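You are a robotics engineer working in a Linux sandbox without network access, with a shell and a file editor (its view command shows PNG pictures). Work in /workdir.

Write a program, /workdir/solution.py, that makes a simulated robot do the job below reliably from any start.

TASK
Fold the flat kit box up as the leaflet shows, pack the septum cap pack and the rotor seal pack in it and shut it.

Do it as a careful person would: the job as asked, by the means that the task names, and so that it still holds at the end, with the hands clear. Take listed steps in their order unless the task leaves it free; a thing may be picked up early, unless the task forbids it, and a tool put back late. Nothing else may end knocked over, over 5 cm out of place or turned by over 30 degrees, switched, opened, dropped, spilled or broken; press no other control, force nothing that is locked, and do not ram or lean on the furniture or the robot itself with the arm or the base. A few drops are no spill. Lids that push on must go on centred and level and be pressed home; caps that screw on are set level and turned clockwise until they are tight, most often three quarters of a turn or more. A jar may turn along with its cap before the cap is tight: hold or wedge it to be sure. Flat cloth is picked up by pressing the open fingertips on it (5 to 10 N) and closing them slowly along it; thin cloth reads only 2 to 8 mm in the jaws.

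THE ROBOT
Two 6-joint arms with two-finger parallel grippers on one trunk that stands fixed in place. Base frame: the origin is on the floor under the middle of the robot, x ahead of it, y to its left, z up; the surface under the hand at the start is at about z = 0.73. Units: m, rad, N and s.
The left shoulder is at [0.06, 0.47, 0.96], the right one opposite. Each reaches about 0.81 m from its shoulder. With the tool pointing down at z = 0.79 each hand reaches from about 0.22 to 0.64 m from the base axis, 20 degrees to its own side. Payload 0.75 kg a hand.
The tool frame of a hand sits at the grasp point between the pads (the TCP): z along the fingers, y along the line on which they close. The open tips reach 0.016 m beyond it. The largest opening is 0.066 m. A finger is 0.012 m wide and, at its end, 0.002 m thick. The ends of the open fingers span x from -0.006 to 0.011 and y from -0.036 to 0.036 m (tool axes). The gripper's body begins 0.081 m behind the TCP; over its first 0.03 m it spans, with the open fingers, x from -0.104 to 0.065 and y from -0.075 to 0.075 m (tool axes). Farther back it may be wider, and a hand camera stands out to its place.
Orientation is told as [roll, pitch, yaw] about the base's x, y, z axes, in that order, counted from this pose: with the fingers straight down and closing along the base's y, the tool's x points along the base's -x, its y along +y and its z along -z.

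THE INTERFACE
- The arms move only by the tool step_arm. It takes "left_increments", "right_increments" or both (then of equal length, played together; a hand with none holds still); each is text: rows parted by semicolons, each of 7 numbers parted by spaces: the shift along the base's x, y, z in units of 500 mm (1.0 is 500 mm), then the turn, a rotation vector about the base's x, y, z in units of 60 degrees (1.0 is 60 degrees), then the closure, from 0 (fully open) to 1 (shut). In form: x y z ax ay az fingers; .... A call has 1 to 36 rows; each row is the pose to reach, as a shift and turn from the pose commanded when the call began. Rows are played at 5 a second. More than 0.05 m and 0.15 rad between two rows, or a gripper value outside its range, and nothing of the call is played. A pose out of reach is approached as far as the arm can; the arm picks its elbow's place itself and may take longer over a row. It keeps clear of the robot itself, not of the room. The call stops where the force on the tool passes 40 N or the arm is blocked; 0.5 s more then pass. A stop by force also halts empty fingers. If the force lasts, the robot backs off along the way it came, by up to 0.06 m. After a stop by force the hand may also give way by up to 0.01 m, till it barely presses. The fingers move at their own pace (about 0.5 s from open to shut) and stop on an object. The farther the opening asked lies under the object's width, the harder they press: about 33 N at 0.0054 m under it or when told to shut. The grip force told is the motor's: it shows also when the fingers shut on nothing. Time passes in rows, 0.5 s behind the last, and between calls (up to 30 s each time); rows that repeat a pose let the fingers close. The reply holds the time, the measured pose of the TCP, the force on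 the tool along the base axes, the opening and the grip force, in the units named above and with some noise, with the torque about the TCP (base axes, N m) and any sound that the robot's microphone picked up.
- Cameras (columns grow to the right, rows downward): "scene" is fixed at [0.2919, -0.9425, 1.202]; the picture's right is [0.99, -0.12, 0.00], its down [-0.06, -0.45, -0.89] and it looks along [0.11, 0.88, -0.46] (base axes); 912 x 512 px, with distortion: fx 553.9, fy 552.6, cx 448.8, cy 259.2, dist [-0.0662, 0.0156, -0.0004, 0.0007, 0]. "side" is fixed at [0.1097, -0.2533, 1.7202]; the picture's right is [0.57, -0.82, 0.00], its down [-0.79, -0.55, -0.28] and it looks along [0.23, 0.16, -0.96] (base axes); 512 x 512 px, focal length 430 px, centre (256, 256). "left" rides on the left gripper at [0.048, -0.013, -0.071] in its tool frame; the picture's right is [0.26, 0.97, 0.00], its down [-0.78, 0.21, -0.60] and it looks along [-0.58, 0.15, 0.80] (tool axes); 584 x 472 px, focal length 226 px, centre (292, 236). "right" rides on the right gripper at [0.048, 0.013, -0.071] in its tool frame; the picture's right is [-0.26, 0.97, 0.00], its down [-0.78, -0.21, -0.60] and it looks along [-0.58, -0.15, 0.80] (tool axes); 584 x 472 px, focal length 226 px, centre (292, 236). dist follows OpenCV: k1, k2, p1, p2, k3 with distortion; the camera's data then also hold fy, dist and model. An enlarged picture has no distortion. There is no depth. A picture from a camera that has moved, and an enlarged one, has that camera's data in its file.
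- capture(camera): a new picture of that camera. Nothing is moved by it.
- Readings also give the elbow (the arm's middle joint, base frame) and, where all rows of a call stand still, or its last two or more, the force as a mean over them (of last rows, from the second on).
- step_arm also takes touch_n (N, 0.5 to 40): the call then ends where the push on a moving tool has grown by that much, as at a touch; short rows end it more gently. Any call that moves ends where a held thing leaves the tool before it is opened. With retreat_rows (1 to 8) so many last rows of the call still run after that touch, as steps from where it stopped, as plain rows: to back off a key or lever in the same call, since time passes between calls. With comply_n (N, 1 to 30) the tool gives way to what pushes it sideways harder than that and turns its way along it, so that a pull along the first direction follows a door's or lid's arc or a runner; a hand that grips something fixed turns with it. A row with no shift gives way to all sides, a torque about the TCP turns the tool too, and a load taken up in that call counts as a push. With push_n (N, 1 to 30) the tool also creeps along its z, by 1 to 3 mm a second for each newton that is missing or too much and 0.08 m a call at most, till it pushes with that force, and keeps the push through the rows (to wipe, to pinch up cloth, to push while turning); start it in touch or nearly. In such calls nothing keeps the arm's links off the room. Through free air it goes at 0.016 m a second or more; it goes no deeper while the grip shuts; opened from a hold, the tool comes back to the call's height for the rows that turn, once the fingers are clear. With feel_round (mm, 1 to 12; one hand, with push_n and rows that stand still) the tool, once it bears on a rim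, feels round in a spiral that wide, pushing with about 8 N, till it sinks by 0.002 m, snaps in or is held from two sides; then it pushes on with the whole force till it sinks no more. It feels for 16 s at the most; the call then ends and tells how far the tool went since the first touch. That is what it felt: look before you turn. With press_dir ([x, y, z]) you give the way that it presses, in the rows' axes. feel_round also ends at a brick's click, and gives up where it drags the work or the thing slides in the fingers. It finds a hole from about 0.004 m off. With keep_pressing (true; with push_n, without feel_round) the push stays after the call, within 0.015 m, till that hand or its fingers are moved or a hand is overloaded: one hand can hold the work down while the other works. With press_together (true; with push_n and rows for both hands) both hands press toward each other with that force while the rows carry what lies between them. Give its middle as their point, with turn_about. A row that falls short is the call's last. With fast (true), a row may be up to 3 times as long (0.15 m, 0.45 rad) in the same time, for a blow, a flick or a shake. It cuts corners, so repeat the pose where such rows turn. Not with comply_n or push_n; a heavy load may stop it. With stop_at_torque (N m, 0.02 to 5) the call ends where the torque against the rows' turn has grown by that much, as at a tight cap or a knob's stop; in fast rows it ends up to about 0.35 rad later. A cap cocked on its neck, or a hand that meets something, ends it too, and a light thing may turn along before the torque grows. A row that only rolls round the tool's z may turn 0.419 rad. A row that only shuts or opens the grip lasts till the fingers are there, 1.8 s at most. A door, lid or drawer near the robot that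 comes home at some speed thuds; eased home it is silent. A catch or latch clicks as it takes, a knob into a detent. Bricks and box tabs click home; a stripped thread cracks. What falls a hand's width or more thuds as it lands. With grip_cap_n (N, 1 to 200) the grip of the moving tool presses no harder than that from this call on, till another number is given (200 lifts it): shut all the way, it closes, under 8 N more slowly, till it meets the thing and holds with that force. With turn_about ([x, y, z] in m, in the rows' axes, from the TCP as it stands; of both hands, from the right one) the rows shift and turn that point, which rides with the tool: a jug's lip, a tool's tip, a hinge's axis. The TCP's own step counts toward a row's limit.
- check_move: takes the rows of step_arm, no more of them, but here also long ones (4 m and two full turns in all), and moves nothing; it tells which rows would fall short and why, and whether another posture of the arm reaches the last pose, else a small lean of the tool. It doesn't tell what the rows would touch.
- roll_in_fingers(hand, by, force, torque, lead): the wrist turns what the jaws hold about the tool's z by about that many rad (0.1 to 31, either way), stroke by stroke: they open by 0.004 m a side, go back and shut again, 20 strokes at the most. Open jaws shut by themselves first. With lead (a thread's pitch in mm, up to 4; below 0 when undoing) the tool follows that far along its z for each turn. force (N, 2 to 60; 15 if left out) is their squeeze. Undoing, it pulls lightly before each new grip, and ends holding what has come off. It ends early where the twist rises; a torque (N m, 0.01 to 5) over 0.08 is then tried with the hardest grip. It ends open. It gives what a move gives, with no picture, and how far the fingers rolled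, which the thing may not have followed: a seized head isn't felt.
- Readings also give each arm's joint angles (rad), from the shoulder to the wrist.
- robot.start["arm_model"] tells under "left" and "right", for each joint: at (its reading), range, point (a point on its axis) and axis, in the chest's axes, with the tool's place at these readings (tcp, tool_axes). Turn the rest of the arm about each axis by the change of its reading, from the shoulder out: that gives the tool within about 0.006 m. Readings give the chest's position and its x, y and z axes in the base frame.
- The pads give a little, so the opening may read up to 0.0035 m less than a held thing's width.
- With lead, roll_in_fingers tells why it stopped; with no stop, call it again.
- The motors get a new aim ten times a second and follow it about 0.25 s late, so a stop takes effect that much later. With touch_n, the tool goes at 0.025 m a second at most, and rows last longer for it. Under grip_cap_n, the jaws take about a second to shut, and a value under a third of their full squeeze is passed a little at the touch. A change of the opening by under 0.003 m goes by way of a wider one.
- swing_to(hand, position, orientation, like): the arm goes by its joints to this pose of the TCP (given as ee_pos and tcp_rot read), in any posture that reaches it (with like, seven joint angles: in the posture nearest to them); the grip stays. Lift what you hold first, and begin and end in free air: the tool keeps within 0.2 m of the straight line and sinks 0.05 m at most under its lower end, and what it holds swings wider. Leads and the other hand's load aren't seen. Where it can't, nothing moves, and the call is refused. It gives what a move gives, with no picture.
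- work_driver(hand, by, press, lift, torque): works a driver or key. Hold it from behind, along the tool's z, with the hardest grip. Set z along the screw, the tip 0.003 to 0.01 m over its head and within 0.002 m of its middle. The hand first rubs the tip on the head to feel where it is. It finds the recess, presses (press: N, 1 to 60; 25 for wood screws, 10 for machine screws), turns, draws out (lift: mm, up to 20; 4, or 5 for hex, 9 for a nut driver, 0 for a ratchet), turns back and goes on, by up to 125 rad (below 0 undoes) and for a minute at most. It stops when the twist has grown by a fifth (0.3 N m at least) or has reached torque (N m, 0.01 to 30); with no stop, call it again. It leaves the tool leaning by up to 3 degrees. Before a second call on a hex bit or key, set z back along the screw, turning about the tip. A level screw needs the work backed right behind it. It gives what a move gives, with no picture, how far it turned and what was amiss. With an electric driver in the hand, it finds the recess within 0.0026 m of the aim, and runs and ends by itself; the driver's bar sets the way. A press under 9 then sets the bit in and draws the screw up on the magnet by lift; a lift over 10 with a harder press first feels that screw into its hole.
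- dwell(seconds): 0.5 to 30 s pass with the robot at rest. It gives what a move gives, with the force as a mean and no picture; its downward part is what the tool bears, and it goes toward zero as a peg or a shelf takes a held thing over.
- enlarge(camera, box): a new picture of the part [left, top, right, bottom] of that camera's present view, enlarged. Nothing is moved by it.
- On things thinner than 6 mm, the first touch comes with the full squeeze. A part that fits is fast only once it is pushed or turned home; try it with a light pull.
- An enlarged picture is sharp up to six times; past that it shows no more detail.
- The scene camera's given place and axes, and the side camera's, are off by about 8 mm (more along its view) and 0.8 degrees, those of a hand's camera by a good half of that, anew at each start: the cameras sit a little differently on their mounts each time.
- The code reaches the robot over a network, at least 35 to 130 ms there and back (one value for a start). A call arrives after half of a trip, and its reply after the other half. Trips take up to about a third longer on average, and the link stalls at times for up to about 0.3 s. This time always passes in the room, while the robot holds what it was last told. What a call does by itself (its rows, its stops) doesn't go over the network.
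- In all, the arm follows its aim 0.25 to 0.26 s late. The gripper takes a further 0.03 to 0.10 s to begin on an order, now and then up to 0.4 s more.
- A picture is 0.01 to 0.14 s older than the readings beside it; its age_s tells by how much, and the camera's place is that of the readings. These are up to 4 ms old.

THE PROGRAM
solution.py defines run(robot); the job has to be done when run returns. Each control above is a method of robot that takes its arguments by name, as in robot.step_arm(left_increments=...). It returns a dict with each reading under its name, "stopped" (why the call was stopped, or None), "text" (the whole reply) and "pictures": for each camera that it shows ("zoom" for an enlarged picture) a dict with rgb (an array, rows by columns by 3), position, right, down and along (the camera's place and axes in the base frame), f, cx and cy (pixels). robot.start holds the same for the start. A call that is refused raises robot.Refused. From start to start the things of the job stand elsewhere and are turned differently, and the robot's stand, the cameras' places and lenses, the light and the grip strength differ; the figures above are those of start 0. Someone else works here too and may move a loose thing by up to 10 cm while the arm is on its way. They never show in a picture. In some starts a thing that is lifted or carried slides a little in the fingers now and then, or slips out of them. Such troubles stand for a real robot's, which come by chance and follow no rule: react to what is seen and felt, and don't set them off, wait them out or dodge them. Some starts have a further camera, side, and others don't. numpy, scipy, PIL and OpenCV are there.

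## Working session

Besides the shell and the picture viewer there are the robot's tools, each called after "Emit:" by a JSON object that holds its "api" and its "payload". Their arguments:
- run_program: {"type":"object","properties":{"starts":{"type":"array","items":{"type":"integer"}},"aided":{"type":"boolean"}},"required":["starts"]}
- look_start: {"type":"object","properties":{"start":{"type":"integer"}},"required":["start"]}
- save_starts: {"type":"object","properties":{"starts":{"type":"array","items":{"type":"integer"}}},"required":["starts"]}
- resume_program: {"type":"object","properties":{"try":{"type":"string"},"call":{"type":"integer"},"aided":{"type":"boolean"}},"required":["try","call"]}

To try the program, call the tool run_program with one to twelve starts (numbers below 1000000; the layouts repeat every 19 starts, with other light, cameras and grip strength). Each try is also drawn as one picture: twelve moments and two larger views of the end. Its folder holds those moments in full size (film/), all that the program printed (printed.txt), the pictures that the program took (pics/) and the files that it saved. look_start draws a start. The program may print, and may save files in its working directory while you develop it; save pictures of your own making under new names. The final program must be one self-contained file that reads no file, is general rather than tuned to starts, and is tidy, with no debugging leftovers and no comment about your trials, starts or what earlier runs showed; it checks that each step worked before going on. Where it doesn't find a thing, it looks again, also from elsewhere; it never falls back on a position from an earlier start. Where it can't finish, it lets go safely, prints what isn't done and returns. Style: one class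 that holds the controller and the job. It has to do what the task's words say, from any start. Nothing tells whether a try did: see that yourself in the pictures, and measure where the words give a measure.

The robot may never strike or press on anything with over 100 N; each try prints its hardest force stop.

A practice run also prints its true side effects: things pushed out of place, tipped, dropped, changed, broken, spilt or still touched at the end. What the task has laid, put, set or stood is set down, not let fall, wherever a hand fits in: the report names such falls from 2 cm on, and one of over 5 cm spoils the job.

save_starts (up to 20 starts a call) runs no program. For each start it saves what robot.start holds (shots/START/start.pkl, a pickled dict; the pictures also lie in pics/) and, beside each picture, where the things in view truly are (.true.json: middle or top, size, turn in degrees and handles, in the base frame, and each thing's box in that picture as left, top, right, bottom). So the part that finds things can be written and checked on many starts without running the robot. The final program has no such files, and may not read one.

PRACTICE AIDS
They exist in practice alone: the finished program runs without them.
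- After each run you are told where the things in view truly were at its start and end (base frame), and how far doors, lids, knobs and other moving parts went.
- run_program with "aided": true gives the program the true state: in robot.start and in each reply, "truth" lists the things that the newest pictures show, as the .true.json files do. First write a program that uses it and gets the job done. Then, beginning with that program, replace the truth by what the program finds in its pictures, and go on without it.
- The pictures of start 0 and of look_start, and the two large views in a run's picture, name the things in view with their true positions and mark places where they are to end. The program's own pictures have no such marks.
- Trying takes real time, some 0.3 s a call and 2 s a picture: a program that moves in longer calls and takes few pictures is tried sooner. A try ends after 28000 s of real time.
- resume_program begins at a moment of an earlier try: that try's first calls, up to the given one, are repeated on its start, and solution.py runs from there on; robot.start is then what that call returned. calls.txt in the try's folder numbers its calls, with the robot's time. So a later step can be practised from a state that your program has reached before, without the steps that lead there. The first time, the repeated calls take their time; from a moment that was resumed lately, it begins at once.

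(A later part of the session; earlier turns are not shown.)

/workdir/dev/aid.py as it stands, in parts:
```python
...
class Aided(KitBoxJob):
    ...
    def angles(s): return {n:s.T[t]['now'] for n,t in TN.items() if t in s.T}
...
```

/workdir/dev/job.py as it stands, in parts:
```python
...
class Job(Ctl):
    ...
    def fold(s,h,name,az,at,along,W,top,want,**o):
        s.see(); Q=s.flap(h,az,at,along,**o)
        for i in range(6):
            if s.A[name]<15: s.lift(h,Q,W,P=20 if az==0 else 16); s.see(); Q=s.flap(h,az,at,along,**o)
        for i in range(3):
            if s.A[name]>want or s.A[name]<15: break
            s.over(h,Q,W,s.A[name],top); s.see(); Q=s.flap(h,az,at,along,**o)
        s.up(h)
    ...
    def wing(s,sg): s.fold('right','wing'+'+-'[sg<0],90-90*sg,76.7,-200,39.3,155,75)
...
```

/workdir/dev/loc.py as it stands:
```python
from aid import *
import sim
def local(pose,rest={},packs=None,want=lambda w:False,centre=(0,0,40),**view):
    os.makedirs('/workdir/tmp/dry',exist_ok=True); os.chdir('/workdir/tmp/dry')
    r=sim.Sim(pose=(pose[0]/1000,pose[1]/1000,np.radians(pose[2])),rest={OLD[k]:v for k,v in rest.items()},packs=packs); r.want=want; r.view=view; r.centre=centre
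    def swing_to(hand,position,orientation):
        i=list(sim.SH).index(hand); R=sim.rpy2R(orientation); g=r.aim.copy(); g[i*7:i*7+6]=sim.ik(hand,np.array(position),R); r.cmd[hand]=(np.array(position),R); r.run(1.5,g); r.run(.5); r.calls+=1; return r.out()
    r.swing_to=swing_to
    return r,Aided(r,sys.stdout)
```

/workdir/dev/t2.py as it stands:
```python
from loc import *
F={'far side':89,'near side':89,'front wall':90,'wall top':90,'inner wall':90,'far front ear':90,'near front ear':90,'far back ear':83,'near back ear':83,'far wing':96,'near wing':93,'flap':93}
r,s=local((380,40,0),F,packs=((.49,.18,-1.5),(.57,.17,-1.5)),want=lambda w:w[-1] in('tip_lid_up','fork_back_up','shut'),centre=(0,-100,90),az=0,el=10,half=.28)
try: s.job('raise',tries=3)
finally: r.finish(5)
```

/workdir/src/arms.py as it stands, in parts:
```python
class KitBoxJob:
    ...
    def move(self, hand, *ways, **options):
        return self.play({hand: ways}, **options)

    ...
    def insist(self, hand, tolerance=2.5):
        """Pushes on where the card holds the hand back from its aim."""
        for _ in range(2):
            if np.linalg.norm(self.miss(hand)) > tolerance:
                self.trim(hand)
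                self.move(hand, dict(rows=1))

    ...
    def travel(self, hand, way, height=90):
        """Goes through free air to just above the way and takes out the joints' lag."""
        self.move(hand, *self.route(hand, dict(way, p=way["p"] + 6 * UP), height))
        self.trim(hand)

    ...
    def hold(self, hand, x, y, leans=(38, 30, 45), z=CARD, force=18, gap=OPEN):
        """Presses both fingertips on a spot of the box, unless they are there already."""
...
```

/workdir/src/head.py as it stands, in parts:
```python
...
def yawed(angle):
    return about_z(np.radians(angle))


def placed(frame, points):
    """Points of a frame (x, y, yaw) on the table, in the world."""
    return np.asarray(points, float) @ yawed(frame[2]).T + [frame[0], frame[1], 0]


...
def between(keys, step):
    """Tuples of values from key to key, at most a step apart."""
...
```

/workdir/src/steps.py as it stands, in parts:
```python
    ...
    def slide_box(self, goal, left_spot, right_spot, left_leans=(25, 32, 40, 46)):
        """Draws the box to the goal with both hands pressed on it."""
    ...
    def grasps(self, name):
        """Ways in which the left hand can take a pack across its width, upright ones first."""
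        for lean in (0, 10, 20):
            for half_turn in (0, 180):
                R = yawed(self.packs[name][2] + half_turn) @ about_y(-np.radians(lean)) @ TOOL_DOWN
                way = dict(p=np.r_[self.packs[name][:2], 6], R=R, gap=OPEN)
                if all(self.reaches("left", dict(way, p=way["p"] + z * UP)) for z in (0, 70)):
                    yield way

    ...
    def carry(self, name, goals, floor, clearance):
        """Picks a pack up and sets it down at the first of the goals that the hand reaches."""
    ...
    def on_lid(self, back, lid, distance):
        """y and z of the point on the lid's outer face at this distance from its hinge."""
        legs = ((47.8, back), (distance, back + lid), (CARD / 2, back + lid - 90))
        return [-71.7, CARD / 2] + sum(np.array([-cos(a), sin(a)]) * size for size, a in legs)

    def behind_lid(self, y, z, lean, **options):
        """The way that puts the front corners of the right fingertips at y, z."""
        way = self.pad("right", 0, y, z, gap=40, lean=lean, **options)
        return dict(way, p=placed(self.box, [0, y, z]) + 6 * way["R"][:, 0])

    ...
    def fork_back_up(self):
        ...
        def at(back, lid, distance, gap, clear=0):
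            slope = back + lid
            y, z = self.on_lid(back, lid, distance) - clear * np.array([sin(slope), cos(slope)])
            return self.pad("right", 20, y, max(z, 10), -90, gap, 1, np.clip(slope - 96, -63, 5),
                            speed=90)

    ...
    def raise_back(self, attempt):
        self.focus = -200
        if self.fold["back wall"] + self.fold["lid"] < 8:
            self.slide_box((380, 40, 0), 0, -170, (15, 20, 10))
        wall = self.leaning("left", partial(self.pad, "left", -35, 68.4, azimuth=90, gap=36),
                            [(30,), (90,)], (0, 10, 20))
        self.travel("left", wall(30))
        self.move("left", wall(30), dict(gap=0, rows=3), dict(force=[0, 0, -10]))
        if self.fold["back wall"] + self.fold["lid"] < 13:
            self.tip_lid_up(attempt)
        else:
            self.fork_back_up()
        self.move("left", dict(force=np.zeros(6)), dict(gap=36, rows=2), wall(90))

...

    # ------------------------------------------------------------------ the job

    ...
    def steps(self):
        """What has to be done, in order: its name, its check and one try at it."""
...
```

```bash
cd /workdir; cat dev/sim.py dev/box.py dev/mont.py
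```

```text
# rough local physics model with the robot's interface (no pictures)
import sys,os,runpy,mujoco; sys.path.insert(0,'/workdir/dev')
from ctl import *
from scipy.spatial import ConvexHull
S=lambda v:' '.join(f'{x:.6g}' for x in np.ravel(v))
FING=[(x,y,0) for x in(-3.5,8.5) for y in(0,1.5)]+[(x,y,62) for x in(-22,27) for y in(0,24)]+[(x,y,72) for x in(-25,30) for y in(0,24)]+[(x,y,90) for x in(-12,16) for y in(0,22)]
HAND={'rail':((-25,25),(-70,70),(88,125)),'cam':((32,65),(-28,28),(85,110)),'d405':((-108,-58),(-23,23),(113,160)),'neck':((-60,30),(-30,30),(125,216))}
LEN={'front':163,'top':157,'inner':157,'back':162,'lid':154,'flap':143,'side':136,'fear':43,'bear':43,'wing':119}
KH=.03/np.radians(15)/136
def build(pose,ang0={},packs=None,mu=.35):
    A='';W=''
    def panel(n):
        nonlocal A
        par,p,d,poly=PAN[n]; P=np.array(poly,float)
        if n=='inner': P=P[np.abs(P[:,1]-176)>.1]
        V=np.array([(*q,z) for q in P for z in(0,3)])/1000
        A+=f'<mesh name="{n}" vertex="{S(V)}"/>'; s=f'<geom name="{n}" type="mesh" mesh="{n}" density="170" friction="{mu}"/>'
        if par: k=KH*LEN[n.strip("+-")]; s=f'<joint name="{n}" pos="{S([p[0]/1000,p[1]/1000,.0015])}" axis="{d[1]} {-d[0]} 0" stiffness="{k}" damping="{k*.03}" armature="2e-5" range="-1 3.1"/>'+s
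        else: s='<freejoint name="box"/>'+s
        for c in PAN:
            if PAN[c][0]==n: s+=panel(c)
        return f'<body name="{n}"'+(f' pos="{pose[0]} {pose[1]} .73" euler="0 0 {pose[2]}"' if not par else '')+f'>{s}</body>'
    W+=panel('base'); E='';U=''
    for i,(sz,p) in enumerate(zip(((.045,.024,.012),(.039,.021,.011)),packs or((.56,.2,0),(.56,.12,0)))):
        W+=f'<body name="pack{i}" pos="{p[0]} {p[1]} {.73+sz[2]}" euler="0 0 {p[2]}"><freejoint/><geom name="pack{i}" type="box" size="{S(sz)}" mass=".04" friction=".5"/></body>'
    for sy in(1,-1): A+=f'<mesh name="f{sy}" vertex="{S([(x/1e3,sy*y/1e3,.016-h/1e3) for x,y,h in FING])}"/>'
    for h in SH:
        g=SG[h]; J=lambda i,ax:f'<joint name="{h}{i}" axis="{ax}" frictionloss="{BAND[i]*KJ[i]*1.1}" damping="{KJ[i]*.06}" armature="{KJ[i]*.0008}" solreffriction=".004 1" solimpfriction=".9995 .9999 .001"/>'
        I=lambda m:f'<inertial pos="0 0 .05" mass="{m}" diaginertia=".002 .002 .002"/>'
        H=''.join(f'<geom name="{h}_{n}" type="box" pos="{S([np.mean(x)/1e3,np.mean(y)/1e3,.016-np.mean(z)/1e3])}" size="{S([np.ptp(v)/2e3 for v in(x,y,z)])}" mass=".02"/>' for n,(x,y,z) in HAND.items())
        for sy in(1,-1): H+=f'<body name="{h}f{sy}" gravcomp="1"><joint name="{h}f{sy}" type="slide" axis="0 {sy} 0" range="0 .0335" damping="60" armature=".3"/><geom name="{h}_f{sy}" type="mesh" mesh="f{sy}" mass=".03" friction="1"/></body>'
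        b=lambda p:f'<body gravcomp="1" pos="{S(p)}">'
        W+=b(SH[h])+J(0,f'0 0 {g}')+J(1,'0 1 0')+I(.8)+b([.06,0,.3])+J(2,'0 1 0')+I(.5)+f'<geom name="{h}_fore" type="capsule" size=".028" fromto="0 0 0 0 0 .29" contype="2" conaffinity="2"/>'+b([0,0,LF])+J(3,f'0 0 {g}')+J(4,'0 1 0')+J(5,f'0 0 {g}')+I(.3)+f'<body name="{h}" gravcomp="1" pos="0 0 {LW}">{H}</body></body></body></body>'
        E+=f'<joint joint1="{h}f1" joint2="{h}f-1" solref=".004 1"/>'
        U+=''.join(f'<position joint="{h}{i}" kp="{KJ[i]}"/>' for i in range(6))+f'<position joint="{h}f1" kp="12000" forcerange="-50 50"/>'
    X=''.join(f'<exclude body1="{h}f1" body2="{h}f-1"/>' for h in SH)
    return mujoco.MjModel.from_xml_string(f'''<mujoco><compiler angle="radian"/><option timestep=".001" cone="elliptic" impratio="10" integrator="implicitfast"/><default><geom solref=".004 1" solimp=".97 .99 .001"/></default><asset>{A}</asset>
<worldbody><geom name="table" type="box" pos=".6 0 .68" size=".4 1 .05" friction="{mu}"/><geom name="platform" type="box" pos="0 0 .79" size=".18 .7 .04"/>{W}</worldbody><contact>{X}</contact><equality>{E}</equality><actuator>{U}</actuator></mujoco>''')
class Sim:
    class Refused(Exception): pass
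    def __init__(s,pose=(.36,-.02,0),rest={},packs=None,mu=.35,err=None):
        s.m=build(pose,packs=packs,mu=mu); s.d=mujoco.MjData(s.m); m,d=s.m,s.d; s.N=[n for n in PAN if n!='base']; s.ia=np.array([m.joint(n).qposadr[0] for n in s.N])
        s.rest=np.radians([rest.get(n,0.) for n in s.N]); d.qpos[s.ia]=s.rest; s.ja={h:m.joint(h+'0').qposadr[0] for h in SH}; s.cmd={}; s.frames=[]; s.calls=0; s.latch=False
        s.err={h:np.zeros(6) for h in SH}; s.aim=np.zeros(14); s.touch={}; s.cap_n={}
        for i,h in enumerate(SH):
            p=np.array([.33,-.3*SG[h],.95]); q=ik(h,p,R0); d.qpos[s.ja[h]:s.ja[h]+6]=q; s.aim[i*7:i*7+6]=q; s.cmd[h]=fk(h,q); d.ctrl[i*7:i*7+6]=q
        s.f=s.aim.copy(); mujoco.mj_forward(m,d); s.start=s.out()
    def run(s,T,goal=None):
        m,d=s.m,s.d; n=round(T/.01); a0=s.aim.copy(); goal=a0 if goal is None else goal
        for k in range(n):
            s.aim=a0+(goal-a0)*(k+1)/n; s.aim[[6,13]]=goal[[6,13]]; s.f+=(s.aim-s.f)*.08; c=s.f.copy()
            for i,h in enumerate(SH): c[i*7:i*7+6]+=sag(c[i*7:i*7+6])+s.err[h]
            d.ctrl[:]=c; a=d.qpos[s.ia]; s.rest+=.02*(np.maximum(0,.6*(a-.21)-s.rest)+.5*np.minimum(0,a+.38-s.rest)); m.qpos_spring[s.ia]=s.rest
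            i=[s.N.index(n) for n in('front','top','inner')]
            if not s.latch and np.abs(np.degrees(a[i])-90).max()<25 and abs(np.degrees(a[i]).sum()-270)<6 and abs(np.degrees(a[i[0]])-90)<6: s.latch=True; print('latch',d.time)
            if s.latch:
                m.qpos_spring[s.ia[i]]=np.pi/2
                for n_ in('front','top','inner'): m.jnt_stiffness[m.joint(n_).id]=5; m.dof_damping[m.joint(n_).dofadr[0]]=.1
            mujoco.mj_step(m,d,10)
            if k%5==0:
                f=np.zeros(6)
                for j in range(d.ncon):
                    g=sorted(m.geom(int(x)).name for x in d.contact.geom[j]); hs=[x for x in g if '_' in x]
                    if hs and(len(hs)==2 or any(x[-2:] not in('f1','-1') for x in hs) or 'platform' in g): mujoco.mj_contactForce(m,d,j,f); key=(s.calls+1,*g); s.touch[key]=max(s.touch.get(key,0),f[0])
    def force(s,h):
        F=np.zeros(3); f=np.zeros(6); m,d=s.m,s.d
        for j in range(d.ncon):
            for sg,g in zip((-1,1),d.contact.geom[j]):
                if m.geom(int(g)).name.startswith(h+'_'): mujoco.mj_contactForce(m,d,j,f); F+=sg*d.contact.frame[j].reshape(3,3).T@f[:3]
        return F
    def out(s,**k):
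        m,d=s.m,s.d; r=dict(time_s=d.time,stopped=None,text='',**k)
        for i,h in enumerate(SH):
            q=d.qpos[s.ja[h]:s.ja[h]+6]-s.err[h]; p,R=fk(h,q); r.update({h+'_ee_pos':list(p),h+'_tcp_rot':list(R2rpy(R)),h+'_joint angles':list(np.insert(q,2,0)),h+'_contact_force':list(s.force(h)),h+'_gripper_width':2*d.qpos[s.ja[h]+6],h+'_grip_force':abs(d.actuator_force[i*7+6])/2})
        R=d.body('base').xmat.reshape(3,3); o=d.body('base').xpos
        T=[dict(name='flat kit box',centre=list(o+R[:,2]*.0015),yaw=np.degrees(np.arctan2(R[1,0],R[0,0]))+180,tilt=round(np.degrees(np.arccos(min(1,R[2,2])))))]
        for n,a in zip(s.N,d.qpos[s.ia]): T.append(dict(name='flat kit box '+TRUE[n],now=np.degrees(a),pivot=list(d.body(n).xpos+d.body(n).xmat.reshape(3,3)@[PIV[n.strip('+-')][0]/1000*(-1 if n[-1]=='-' else 1),PIV[n.strip('+-')][1]/1000,.0015])))
        for i,n in enumerate(('septum cap pack','rotor seal pack')): Q=d.body(f'pack{i}').xmat; T.append(dict(name=n,centre=list(d.body(f'pack{i}').xpos),yaw=np.degrees(np.arctan2(Q[3],Q[0]))))
        r['truth']=T; return r
    def step_arm(s,**k):
        A={h:np.array([[float(x) for x in r.split()] for r in k[h+'_increments'].split(';')]) for h in SH if h+'_increments' in k}; c0=dict(s.cmd)
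        for i,h in enumerate(SH):
            if h in A and 'grip_cap_n' in k: s.m.actuator_forcerange[i*7+6]=np.array([-2,2])*min(25,k['grip_cap_n'])
        for j in range(len(next(iter(A.values())))):
            goal=s.aim.copy()
            for i,h in enumerate(SH):
                if h in A:
                    a=A[h][j]; s.cmd[h]=(c0[h][0]+a[:3]*.5,rv(a[3:6]*np.pi/3)@c0[h][1]); q=ik(h,*s.cmd[h]); assert q is not None and margin(h,*s.cmd[h])>0,('unreachable',h,q)
                    goal[i*7:i*7+6]=q; goal[i*7+6]=.033*(1-a[6])-(.002 if a[6]>.99 else 0)
            s.run(.2,goal)
        s.run(.5); s.calls+=1; return s.out()
    def dwell(s,seconds): s.run(min(seconds,2)); s.calls+=1; return s.out()
    def capture(s,camera): s.calls+=1; return s.out(pictures={camera:None})
    def render(s,c,az=-60,el=35,dist=.6,half=.17,W=380,H=300):
        m,d=s.m,s.d; e=np.array([cosd(el)*cosd(az),cosd(el)*sind(az),sind(el)]); r=unit(np.cross([0,0,1],e)); u=np.cross(e,r); o=np.asarray(c,float)+e*dist
        x,y=np.meshgrid(np.linspace(-1,1,W)*half,np.linspace(1,-1,H)*half*H/W); V=x[...,None]*r+y[...,None]*u-e*dist; V/=np.linalg.norm(V,axis=2)[...,None]
        g=np.zeros(W*H,np.int32); D=np.zeros(W*H); Nn=np.zeros(W*H*3); grp=np.array([1,1,1,0,0,0],np.uint8); m.geom_group[m.geom('platform').id]=4
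        mujoco.mj_multiRay(m,d,o,V.ravel(),grp,1,-1,g,D,Nn,W*H,10)
        col=np.array([(110,110,190) if n.startswith('left') else (190,120,110) if n.startswith('right') else (90,140,90) if n=='table' else (220,220,220) if 'pack' in n else (90,200,250) if 'ear' in n else (140,200,215) if 'wing' in n or n in('flap','top') else (120,180,230) for n in(m.geom(i).name for i in range(m.ngeom))]+[(255,255,255)],float)
        im=(col[g]*(.55+.45*np.abs(Nn.reshape(-1,3)@unit([.3,-.5,.8])))[:,None]).reshape(H,W,3); g=g.reshape(H,W); im[(g!=np.roll(g,1,0))|(g!=np.roll(g,1,1))]*=.5
        return im.astype(np.uint8)
    def snap(s,tag,c,**k):
        im=s.render(c,**k); cv2.putText(im,str(tag),(4,14),0,.5,(0,0,0),1); s.frames.append(im)
    def finish(s,cols=4):
        for k,v in s.touch.items():
            if v>0: print('TOUCH',k,round(v,1))
        F=s.frames
        if F: F=F+[F[0]*0]*(-len(F)%cols); cv2.imwrite('/workdir/tmp/a.png',np.vstack([np.hstack(F[i:i+cols]) for i in range(0,len(F),cols)]))
def local(**k):
    os.makedirs('/workdir/tmp/dry',exist_ok=True); os.chdir('/workdir/tmp/dry'); r=Sim(**k); b=Ctl(r); b.logf=sys.stdout; return r,b
def localjob(view={},c=(0,0,30),**k):
    from job import Job
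    os.makedirs('/workdir/tmp/dry',exist_ok=True); os.chdir('/workdir/tmp/dry'); r=Sim(**k); b=Job(r); b.logf=sys.stdout; b.see(); b.snap=lambda tag:r.snap(tag,b.B.p(*c),**view); return r,b
from lib import *
from scipy import ndimage
TH=3.0
def sym(h): return h+[(-x,y) for x,y in h[::-1]]
# name: parent, hinge point, outward direction, outline (mm, flat)
PAN={'base':(None,None,None,sym([(81.5,-71.7),(81.5,71.6)]))}
PAN['front']=('base',(0,71.6),(0,1),sym([(81.5,71.6),(83,78),(83,119.8)]))
PAN['top']=('front',(0,119.8),(0,1),sym([(78.5,119.8),(78.5,126.3)]))
PAN['inner']=('top',(0,126.3),(0,1),sym([(78.5,126.3),(76,173),(63,173),(60.5,176),(29,176),(27,173)]))
PAN['back']=('base',(0,-71.7),(0,-1),sym([(81,-119.5),(81,-71.7)]))
PAN['lid']=('back',(0,-119.5),(0,-1),sym([(77,-252.4),(77,-119.5)]))
PAN['flap']=('lid',(0,-252.4),(0,-1),sym([(60,-291),(71.5,-252.4)]))
for n,s in(('+',1),('-',-1)):
    m=lambda P:[(s*x,y) for x,y in P][::s]
    PAN['side'+n]=('base',(s*81.5,0),(s,0),m([(81.5,-68.2),(129.3,-68.2),(129.3,68.2),(81.5,68.2)]))
    PAN['fear'+n]=('side'+n,(0,68.2),(0,1),m([(84.5,68.2),(127.5,68.2),(127.5,108.5),(118,128),(84.5,128)]))
    PAN['bear'+n]=('side'+n,(0,-68.2),(0,-1),m([(84.5,-123),(117.5,-123),(127.5,-103),(127.5,-68.2),(84.5,-68.2)]))
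    PAN['wing'+n]=('lid',(s*76.7,0),(s,0),m([(76.7,-245),(116,-230),(116,-169),(108,-153),(100,-141.5),(91,-132),(83,-126.5),(76.7,-126)]))
TRUE={'front':'front wall','top':'wall top','inner':'inner wall','back':'back wall','lid':'lid','flap':'lid flap'}
for n,w in(('+','left'),('-','right')): TRUE.update({'side'+n:w+' side','fear'+n:w+' front ear','bear'+n:w+' back ear','wing'+n:w+' lid wing'})
def frames(ang):
    T={'base':np.eye(4)}
    for n,(par,p,d,_) in PAN.items():
        if par is None: continue
        M=np.eye(4); R=rv(np.array([d[1],-d[0],0])*np.radians(ang.get(n,0))); o=np.array([*p,TH/2]); M[:3,:3]=R; M[:3,3]=o-R@o; T[n]=T[par]@M
    return T
def truepose(T):
    A=[];Bv=[]
    for n,c in {'flat kit box':(0,0),'back wall':(0,-95.8),'front wall':(0,95.8),'inner wall':(0,150.3),'lid':(0,-186.4),'lid flap':(0,-272.3),'left side':(105.5,0),'right side':(-105.5,0),'left back ear':(105.5,-95.1),'right back ear':(-105.5,-95.1),'left front ear':(105.5,97.5),'right front ear':(-105.5,97.5),'left lid wing':(95,-189.3),'right lid wing':(-95,-189.3)}.items():
        if n in T: A.append(complex(*c)/1000); Bv.append(complex(*T[n]['centre'][:2]))
    A=np.array(A);Bv=np.array(Bv); r=np.sum((Bv-Bv.mean())*np.conj(A-A.mean())); r/=abs(r); o=Bv.mean()-r*A.mean()
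    return np.array([o.real,o.imag,np.angle(r)])
def outline(step=4):
    from matplotlib_free import inside
def inside(poly,P):
    x,y=P[...,0],P[...,1]; c=np.zeros(x.shape,bool)
    for (a,b),(e,f) in zip(poly,poly[1:]+poly[:1]):
        if b!=f: c^=((b>y)!=(f>y))&(x<(e-a)*(y-b)/(f-b)+a)
    return c
def flat_samples(step=4):
    P=[];N=[];ID=[]
    polys=[(n,v[3]) for n,v in PAN.items()]+[('slot',[(26,63),(26,68),(63,68),(63,63)]),('slot',[(-63,63),(-63,68),(-26,68),(-26,63)])]
    for n,poly in polys:
        for k,(a,b) in enumerate(zip(poly,poly[1:]+poly[:1])):
            a=np.array(a,float);b=np.array(b,float);L=np.linalg.norm(b-a);d=(b-a)/L;m=max(1,int(L/step))
            for t in (np.arange(m)+.5)/m:
                p=a+(b-a)*t; nn=np.array([d[1],-d[0]])
                if n=='slot' or not any(inside(v[3],p+nn*1.) for v in PAN.values()): P.append([*p,TH]);N.append([*nn,0]);ID.append((n,k))
    return np.array(P),np.array(N),ID
def classes(rgb):
    f=cv2.GaussianBlur(rgb.astype('f'),(0,0),.7)+4; R,G,Bl=f[...,0],f[...,1],f[...,2]
    a=np.log(R/G); b=np.log(G/Bl); sg=lambda x:1/(1+np.exp(-np.clip(x,-20,20)))
    green=sg((-a-.05)/.02)*sg((b-.08)/.03)*sg((G-30)/5)
    card=sg((a+.03)/.02)*sg((b-.1)/.03)*sg((R-95)/10)*sg((.55-a)/.03)
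    return card,green,f
def moved(pic,x):
    E=rv(x[3:6]); q=dict(pic); q['position']=pic['position']+x[:3]
    for k in('right','down','along'): q[k]=E@pic[k]
    return q
def samp(im,uv): return cv2.remap(im,(uv[...,0]-.5).astype('f'),(uv[...,1]-.5).astype('f'),cv2.INTER_LINEAR,borderMode=cv2.BORDER_CONSTANT,borderValue=0)
FP,FN,FID=flat_samples()
def fitcam(pic,pose,sp=.012,sr=.07):
    card,green,f=classes(pic['rgb']); Rb=Z(pose[2]); o=np.array([pose[0],pose[1],.73])
    P=o+FP@Rb.T/1000; N=FN@Rb.T; x=np.zeros(6); H,W=card.shape; lum=f[...,0]
    prior=np.array([1/sp]*3+[1/sr]*3)
    for Wd in [45,35,25,18,12,8,5,4,3,3]:
        c=moved(pic,x); dep=(P-c['position'])@c['along']; u=proj(c,P)
        T=np.cross(N,[0,0,1]); t=proj(c,P+T*1e-3)-u; n=np.stack([t[:,1],-t[:,0]],1); n/=np.linalg.norm(n,axis=1)[:,None]
        n*=np.sign(np.sum(n*(proj(c,P+N*1e-3)-u),1))[:,None]
        ok=(dep>.03)&(u[:,0]>3)&(u[:,0]<W-3)&(u[:,1]>3)&(u[:,1]<H-3)
        ts=np.arange(-Wd-14,Wd+14.1,.5); uv=u[:,None]+n[:,None]*ts[None,:,None]
        C=samp(card,uv); G=samp(green,uv); L=samp(lum,uv)
        box=lambda A,a,b:ndimage.uniform_filter1d(A,b-a,axis=1)[:,np.clip(np.arange(len(ts))+(a+b)//2,0,len(ts)-1)]
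        gn=np.maximum.reduce([box(G,k,k+4) for k in(2,6,10,14,18)])
        sc=box(C,-8,-2)*(1-box(C,2,5))*gn*np.clip((box(L,-3,-1)-box(L,1,3))/(box(L,-3,-1)+10)*4,0,1)
        gr=(np.roll(L,1,1)-np.roll(L,-1,1)); sc=sc*np.clip(gr,0,None)**.5*np.exp(-.5*(ts/Wd/1.2)**2)*(np.abs(ts)<=Wd)
        k=sc.argmax(1); i=np.arange(len(k)); ok&=sc[i,k]>1
        m=u+n*ts[k][:,None]
        for it in range(3):
            res=lambda x:np.sum((proj(moved(pic,x),P[ok])-m[ok])*n[ok],1)
            r=res(x); J=np.stack([(res(x+d*1e-5)-r)/1e-5 for d in np.eye(6)],1); s=max(.6,Wd/5)
            w=1/(1+(r/s)**2)/s**2/4
            A=J.T@(J*w[:,None])+np.diag(prior**2); x=x-np.linalg.solve(A,J.T@(w*r)+prior**2*x)
    return x,A,dict(u=proj(moved(pic,x),P),ok=ok,r=r,n=n,dep=dep)
import sys,glob,cv2,numpy as np
# usage: mont.py run pattern cols height [from to]
run=sorted(glob.glob('/workdir/runs/'+sys.argv[1]+'*'))[-1] if sys.argv[1]!='last' else sorted(glob.glob('/workdir/runs/*'))[-1]
fs=sorted(f for p in sys.argv[2].split(',') for f in glob.glob(run+'/'+(p if '/' in p else 'pics/*'+p+'*')+'.png'))
cols=int(sys.argv[3]);H=int(sys.argv[4])
if len(sys.argv)>5: fs=eval('fs['+sys.argv[5]+']')
ims=[]
for f in fs:
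    im=cv2.imread(f); im=cv2.resize(im,(round(im.shape[1]*H/im.shape[0]),H),interpolation=cv2.INTER_AREA)
    cv2.putText(im,f.split('/')[-1][:-4],(4,16),0,.55,(0,0,255),2); ims.append(im)
rows=[np.hstack(ims[i:i+cols]) for i in range(0,len(ims),cols)];W=max(r.shape[1] for r in rows)
cv2.imwrite('/workdir/tmp/a.png',np.vstack([np.pad(r,((0,0),(0,W-r.shape[1]),(0,0))) for r in rows])); print(run,len(fs))
```

```bash
cd /workdir; python - <<'E'
import re
s=open('src/steps.py').read()
s=s.replace('partial(self.pad, "left", -35, 68.4, azimuth=90, gap=36)','partial(self.pad, "left", 30, 68.4, azimuth=90, gap=36)')
s=s.replace('return self.pad("right", 20, y, max(z, 10), -90','return self.pad("right", -20, y, max(z, 10), -90')
open('src/steps.py','w').write(s)
E
cd dev; time python t2.py 2>&1 | tail -30
```

```text
latch 0.0
4 t=8 survey: front=90 top=90 in=90 flap=93 fs=89 ffe=90 fbe=83 fw=96 ns=89 nfe=90 nbe=83 nw=93 [380.  40.   0.]
13 t=32 raise the back wall: back=-2 lid=16 [381.  44.   0.]
23 t=60 raise the back wall: back=26 lid=18 [382.  48.   1.]
33 t=88 raise the back wall: back=28 [383.  53.   1.]
NOT DONE raise the back wall
TOUCH (17, 'left_neck', 'right_rail') 20.4
TOUCH (18, 'left_neck', 'right_rail') 5.7
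TOUCH (19, 'left_neck', 'right_rail') 5.7
TOUCH (20, 'left_neck', 'right_rail') 5.1
TOUCH (27, 'left_neck', 'right_rail') 7.4
TOUCH (28, 'left_neck', 'right_rail') 3.0
TOUCH (29, 'left_neck', 'right_rail') 5.5
TOUCH (30, 'left_neck', 'right_rail') 5.2
real	0m19.661s
user	0m18.631s
sys	0m0.150s
```

View /workdir/tmp/a.png

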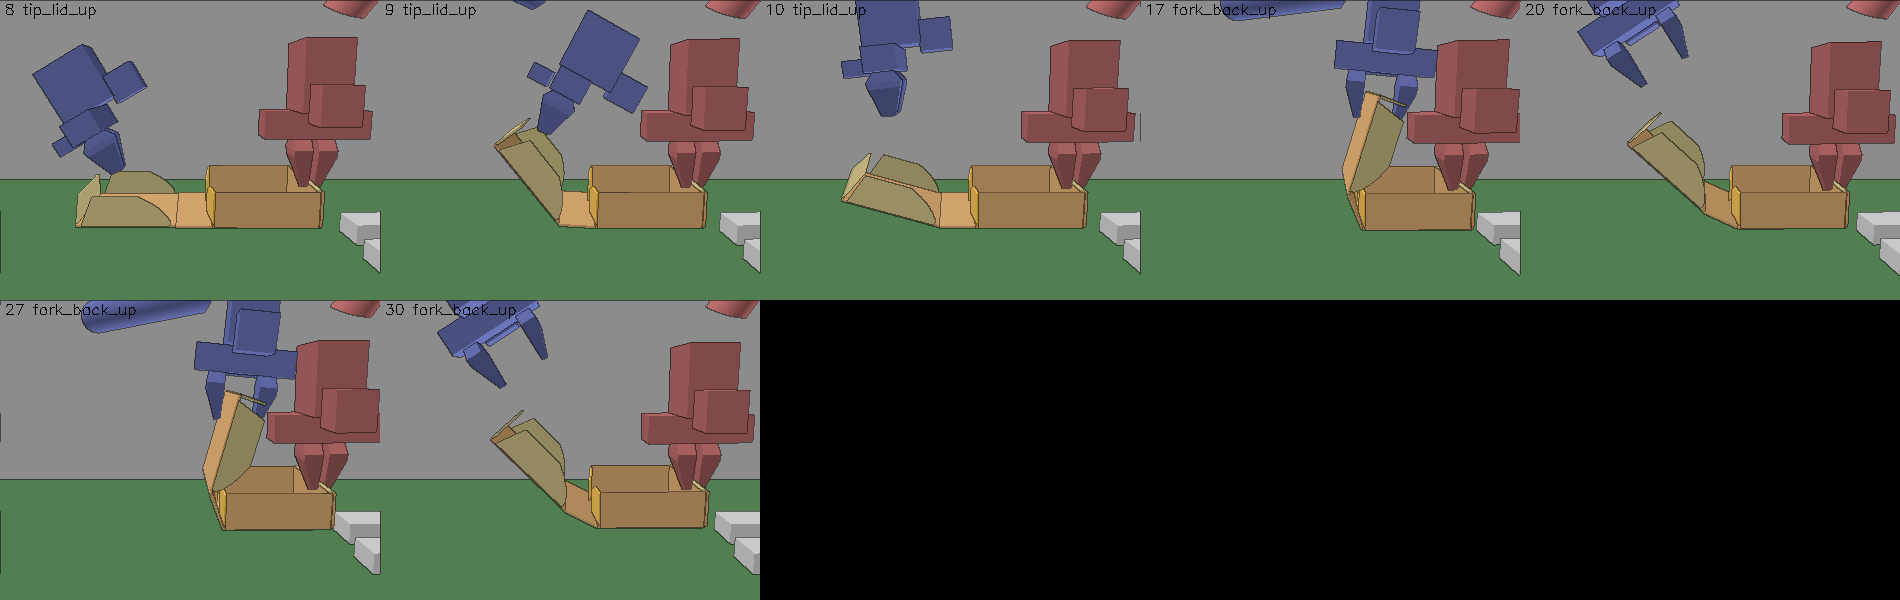

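```bash
cd /workdir; cat tmp/dry/trace.txt | cut -c1-190
```

```text
3 l at[ 0 155 116] e[0 0 0] dR[0. -0. 0.] F0 w66.0/66.0 g0 r at[ 0 -115 116] e[0 -1 -1] dR[-0.1 0.1 -0. ] F0 w66.0/66.0 g0 box[0 0 0] front=90 top=90 in=90 flap=93 fs=89 ffe=90 fbe=83 fw=96 
# 4 t=8 survey: front=90 top=90 in=90 flap=93 fs=89 ffe=90 fbe=83 fw=96 ns=89 nfe=90 nbe=83 nw=93 [380.  40.   0.]
5 raise_back/travel l at[30 68 36] e[0 0 0] dR[0.1 0.1 0. ] F0 w36.0/36.0 g0 box[0 0 0] 
6 raise_back l at[30 68 30] e[1 -1 0] dR[-0.2 -0.4 -0.1] F15 w8.7/0.0 g25 box[1 -1 0] 
7 tip_lid_up/travel r at[-76 -211  33] e[0 1 1] dR[0.1 -0.1 0. ] F0 w36.0/36.0 g0 box[1 -1 0] 
8 raise_back/tip_lid_up r at[-76 -211  27] e[1 0 0] dR[0.1 -0.3 0.1] F4 w2.5/0.0 g20 box[1 0 0] nw=90
9 raise_back/tip_lid_up r at[-76 -149  94] e[1 -3 -1] dR[-0.5 0.3 -0.3] F2 w2.5/0.0 g19 box[1 4 0] back=3 lid=49
10 raise_back/tip_lid_up r at[-76 -194 120] e[-1 0 -3] dR[-0.1 0.2 0.1] F0 w36.0/36.0 g0 box[2 4 0] back=-0 lid=16 nw=93
11 raise_back l at[30 68 90] e[1 0 1] dR[0.1 -0.3 -0.1] F0 w36.0/36.0 g0 box[1 3 0] 
12 l at[ 0 155 116] e[0 0 0] dR[0. -0. 0.] F0 w66.0/66.0 g0 r at[ 0 -295 116] e[-1 0 -2] dR[-0.  0.2 0. ] F0 w66.0/66.0 g0 box[1 3 0] 
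# 13 t=32 raise the back wall: back=-2 lid=16 [381.  44.   0.]
14 raise_back/travel l at[30 68 36] e[0 0 0] dR[-0. -0. -0.] F0 w36.0/36.0 g0 box[0 0 0] 
15 raise_back l at[30 68 30] e[1 -1 0] dR[-0.2 -0.4 -0.1] F16 w8.7/0.0 g25 box[1 -1 0] 
16 fork_back_up/travel r at[-20 -253  62] e[-1 -1 -2] dR[-0.3 0.2 -0.1] F0 w66.0/66.0 g0 box[1 0 0] 
17 raise_back/fork_back_up r at[-20 -25 114] e[7 -8 1] dR[-0.8 0.4 -0.7] F5 w50.6/50.0 g2 box[9 12 0] back=68 lid=39 fbe=88 nbe=88
18 fork_back_up/insist r at[-20 -25 114] e[7 -8 0] dR[-0.8 0.3 -1. ] F5 w50.9/50.0 g3 box[9 12 0] lid=40
19 fork_back_up/insist r at[-20 -25 114] e[7 -7 0] dR[-0.6 0.1 -1.4] F4 w51.3/50.0 g4 box[9 14 0] back=66
20 raise_back/fork_back_up r at[-20 -159 191] e[-1 0 -1] dR[-0.1 0.2 0.1] F0 w66.0/66.0 g0 box[3 6 0] back=26 lid=18 fbe=83 nbe=83
21 raise_back l at[30 68 90] e[0 0 1] dR[0.1 -0.3 0.2] F0 w36.0/36.0 g0 box[2 5 0] 
22 l at[ 0 155 116] e[0 0 0] dR[0. -0. 0.] F0 w66.0/66.0 g0 r at[ 0 -295 116] e[0 1 2] dR[0.1 -0.1 0. ] F0 w66.0/66.0 g0 box[2 5 0] 
# 23 t=60 raise the back wall: back=26 lid=18 [382.  48.   1.]
24 raise_back/travel l at[30 68 36] e[0 0 0] dR[-0. -0. -0.] F0 w36.0/36.0 g0 box[0 0 0] 
25 raise_back l at[30 68 30] e[1 -1 0] dR[-0.1 -0.3 -0.1] F16 w8.6/0.0 g25 box[0 -1 0] 
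26 fork_back_up/travel r at[-20 -212 149] e[0 1 2] dR[0.2 -0.2 0.2] F0 w66.0/66.0 g0 box[1 0 0] 
27 raise_back/fork_back_up r at[-20 -25 114] e[8 -8 -1] dR[-0.7 0.3 -0.8] F1 w50.6/50.0 g2 box[9 12 0] back=70 lid=35 fbe=88 nbe=88
28 fork_back_up/insist r at[-20 -25 114] e[7 -8 -1] dR[-0.8 0.3 -1.1] F4 w50.8/50.0 g2 box[8 12 0] 
29 fork_back_up/insist r at[-20 -25 114] e[7 -7 -2] dR[-0.7 0.2 -1.5] F6 w50.9/50.0 g3 box[8 13 0] back=68 lid=38
30 raise_back/fork_back_up r at[-20 -159 191] e[0 0 -3] dR[-0.2 0.3 -0.1] F0 w66.0/66.0 g0 box[2 5 0] back=28 lid=18 fbe=83 nbe=83
31 raise_back l at[30 68 90] e[1 0 0] dR[0.1 -0.3 0.2] F0 w36.0/36.0 g0 box[1 5 0] 
32 l at[ 0 155 116] e[0 0 0] dR[0. -0. 0.] F0 w66.0/66.0 g0 r at[ 0 -295 116] e[0 0 0] dR[0.1 -0. -0.1] F0 w66.0/66.0 g0 box[1 5 0] 
# 33 t=88 raise the back wall: back=28 [383.  53.   1.]
# NOT DONE raise the back wall
```

```bash
cd /workdir; python - <<'E'
s=open('src/steps.py').read()
a=s.index('    def behind_lid('); b=s.index('    # ------------------------------------------------------------------ the job')
new='''    def behind_lid(self, back, lid, distance, clear=0):
        """The way that lays the right fingertips on the lid's outer face, or clear of it."""
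        way = self.pad("right", 0, 0, 0, gap=40, lean=np.interp(back + lid, (60, 120), (52, 42)))
        normal = yawed(self.box[2]) @ [0, -sin(back + lid), -cos(back + lid)]
        p = placed(self.box, [0, *self.on_lid(back, lid, distance)])
        return dict(way, p=p + normal * (clear + 6 * abs(normal @ way["R"][:, 0])), speed=70)

    def brace(self):
        """Presses the left fingertips on the front wall, where their slope guides the flap in."""
        self.hold("left", 0, 62.5, (42,), z=51, force=12, gap=40)

    def tip_lid_up(self, attempt):
        """Creases the lid's hinge by swinging the lid up on its near wing."""
        def at(angle, gap):
            y, z = self.on_lid(0, angle, 92) + 24 * np.array([sin(angle), cos(angle)])
            return self.pad("right", -76, y, z, gap=gap, lean=35 - angle)

        start, top = max(self.fold["lid"], 0), 68 + 2 * attempt
        self.travel("right", at(start, 36))
        self.move("right", at(start, 36), dict(gap=0, rows=3))
        self.move("right", *[at(angle, 0) for angle in np.linspace(start, top, 14)], dict(rows=1))
        self.move("right", *[at(angle, 0) for angle in np.linspace(top, 30, 7)],
                  dict(gap=36, rows=2), dict(p=at(30, 0)["p"] + 60 * UP))

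    def sweep_lid(self, path):
        """Comes in behind the lid and pushes it along the path of back wall and lid angles."""
        back, lid = self.fold["back wall"], self.fold["lid"]
        path = [(back, lid)] + [key for key in path if sum(key) > back + lid + 10]
        keys = [(*key, np.interp(sum(key), (35, 85), (120, 100))) for key in between(path, 6)]
        near = self.behind_lid(*keys[0], clear=14)
        far = dict(near, p=near["p"] - 45 * yawed(self.box[2])[:, 1])
        self.travel("right", far, self.on_lid(back, lid, 133)[1] + 50)
        self.move("right", near, *[self.behind_lid(*key) for key in keys], dict(rows=1))

    def raise_back(self, attempt):
        self.focus = -200
        if self.fold["back wall"] + self.fold["lid"] < 8:
            self.slide_box((380, 40, 0), 0, -170, (15, 20, 10))
        self.brace()
        if self.fold["back wall"] + self.fold["lid"] < 17:
            return self.tip_lid_up(attempt)
        self.sweep_lid([(20, 36), (45, 44), (70, 50), (86, 55)])
        self.move("right", *[self.behind_lid(*key, 100) for key in between([(86, 55), (38, 24)], 7)])
        self.move("right", dict(p=self.aim["right"]["p"] - 60 * yawed(self.box[2])[:, 1]))

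    def pack(self, name):
        self.focus = 0
        x, y, _ = placed(self.box, [PACK_PLACE[name], 0, 0])
        self.carry(name, [np.array([x, y, self.box[2] + yaw]) for yaw in (-90, 90)], CARD, 62)

    def shut(self, attempt):
        """Sweeps the lid over until its flap is in, frees the front wall and presses it home."""
        self.focus = 0
        self.brace()
        bias = self.bias["right"]
        self.sweep_lid([(70, 48), (87, 60), (90, 72), (90, 82)])
        self.insist("right")
        self.holding.pop("left")
        away = self.aim["left"]["p"] + yawed(self.box[2]) @ [0, 30, 18]
        self.move("left", dict(force=np.zeros(6)), dict(p=away, speed=60), dict(p=away + 50 * UP))
        self.bias["right"] = bias
        self.move("right", dict(self.behind_lid(90, 90, 100), speed=15), dict(force=[0, 0, -10]),
                  dict(rows=3))
        self.move("right", dict(force=np.zeros(6), rows=3),
                  dict(self.behind_lid(90, 90, 100, clear=20), speed=25),
                  self.behind_lid(90, 90, 40, clear=70))

'''
s=s[:a]+new+s[b:]
s=s.replace('''upright ones first."""
        for lean in (0, 10, 20):''','''leaning ones first."""
        for lean in (15, 22, 5):''')
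open('src/steps.py','w').write(s)
E
cd dev; sed -i "s/'fork_back_up','shut')/'sweep_lid','raise_back','shut')/" t2.py; time python t2.py 2>&1 | tail -30
```

```text
latch 0.0
4 t=8 survey: front=90 top=90 in=90 flap=93 fs=89 ffe=90 fbe=83 fw=96 ns=89 nfe=90 nbe=83 nw=93 [380.  40.   0.]
12 t=26 raise the back wall: lid=24 [382.  41.   0.]
19 t=47 raise the back wall: back=34 lid=27 fbe=85 nbe=92 [385.  43.   1.]
25 t=65 raise the back wall: back=37 [385.  43.   1.]
32 t=79 pack the septum cap pack:  [385.  43.   2.]
39 t=94 pack the rotor seal pack:  [385.  43.   2.]
50 t=122 shut the lid: back=44 lid=51 [384.  47.   1.]
61 t=148 shut the lid: lid=53 flap=-6 fw=99 nbe=96 nw=100 [385.  66.   2.]
NOT DONE shut the lid
real	0m34.872s
user	0m34.632s
sys	0m0.118s
```

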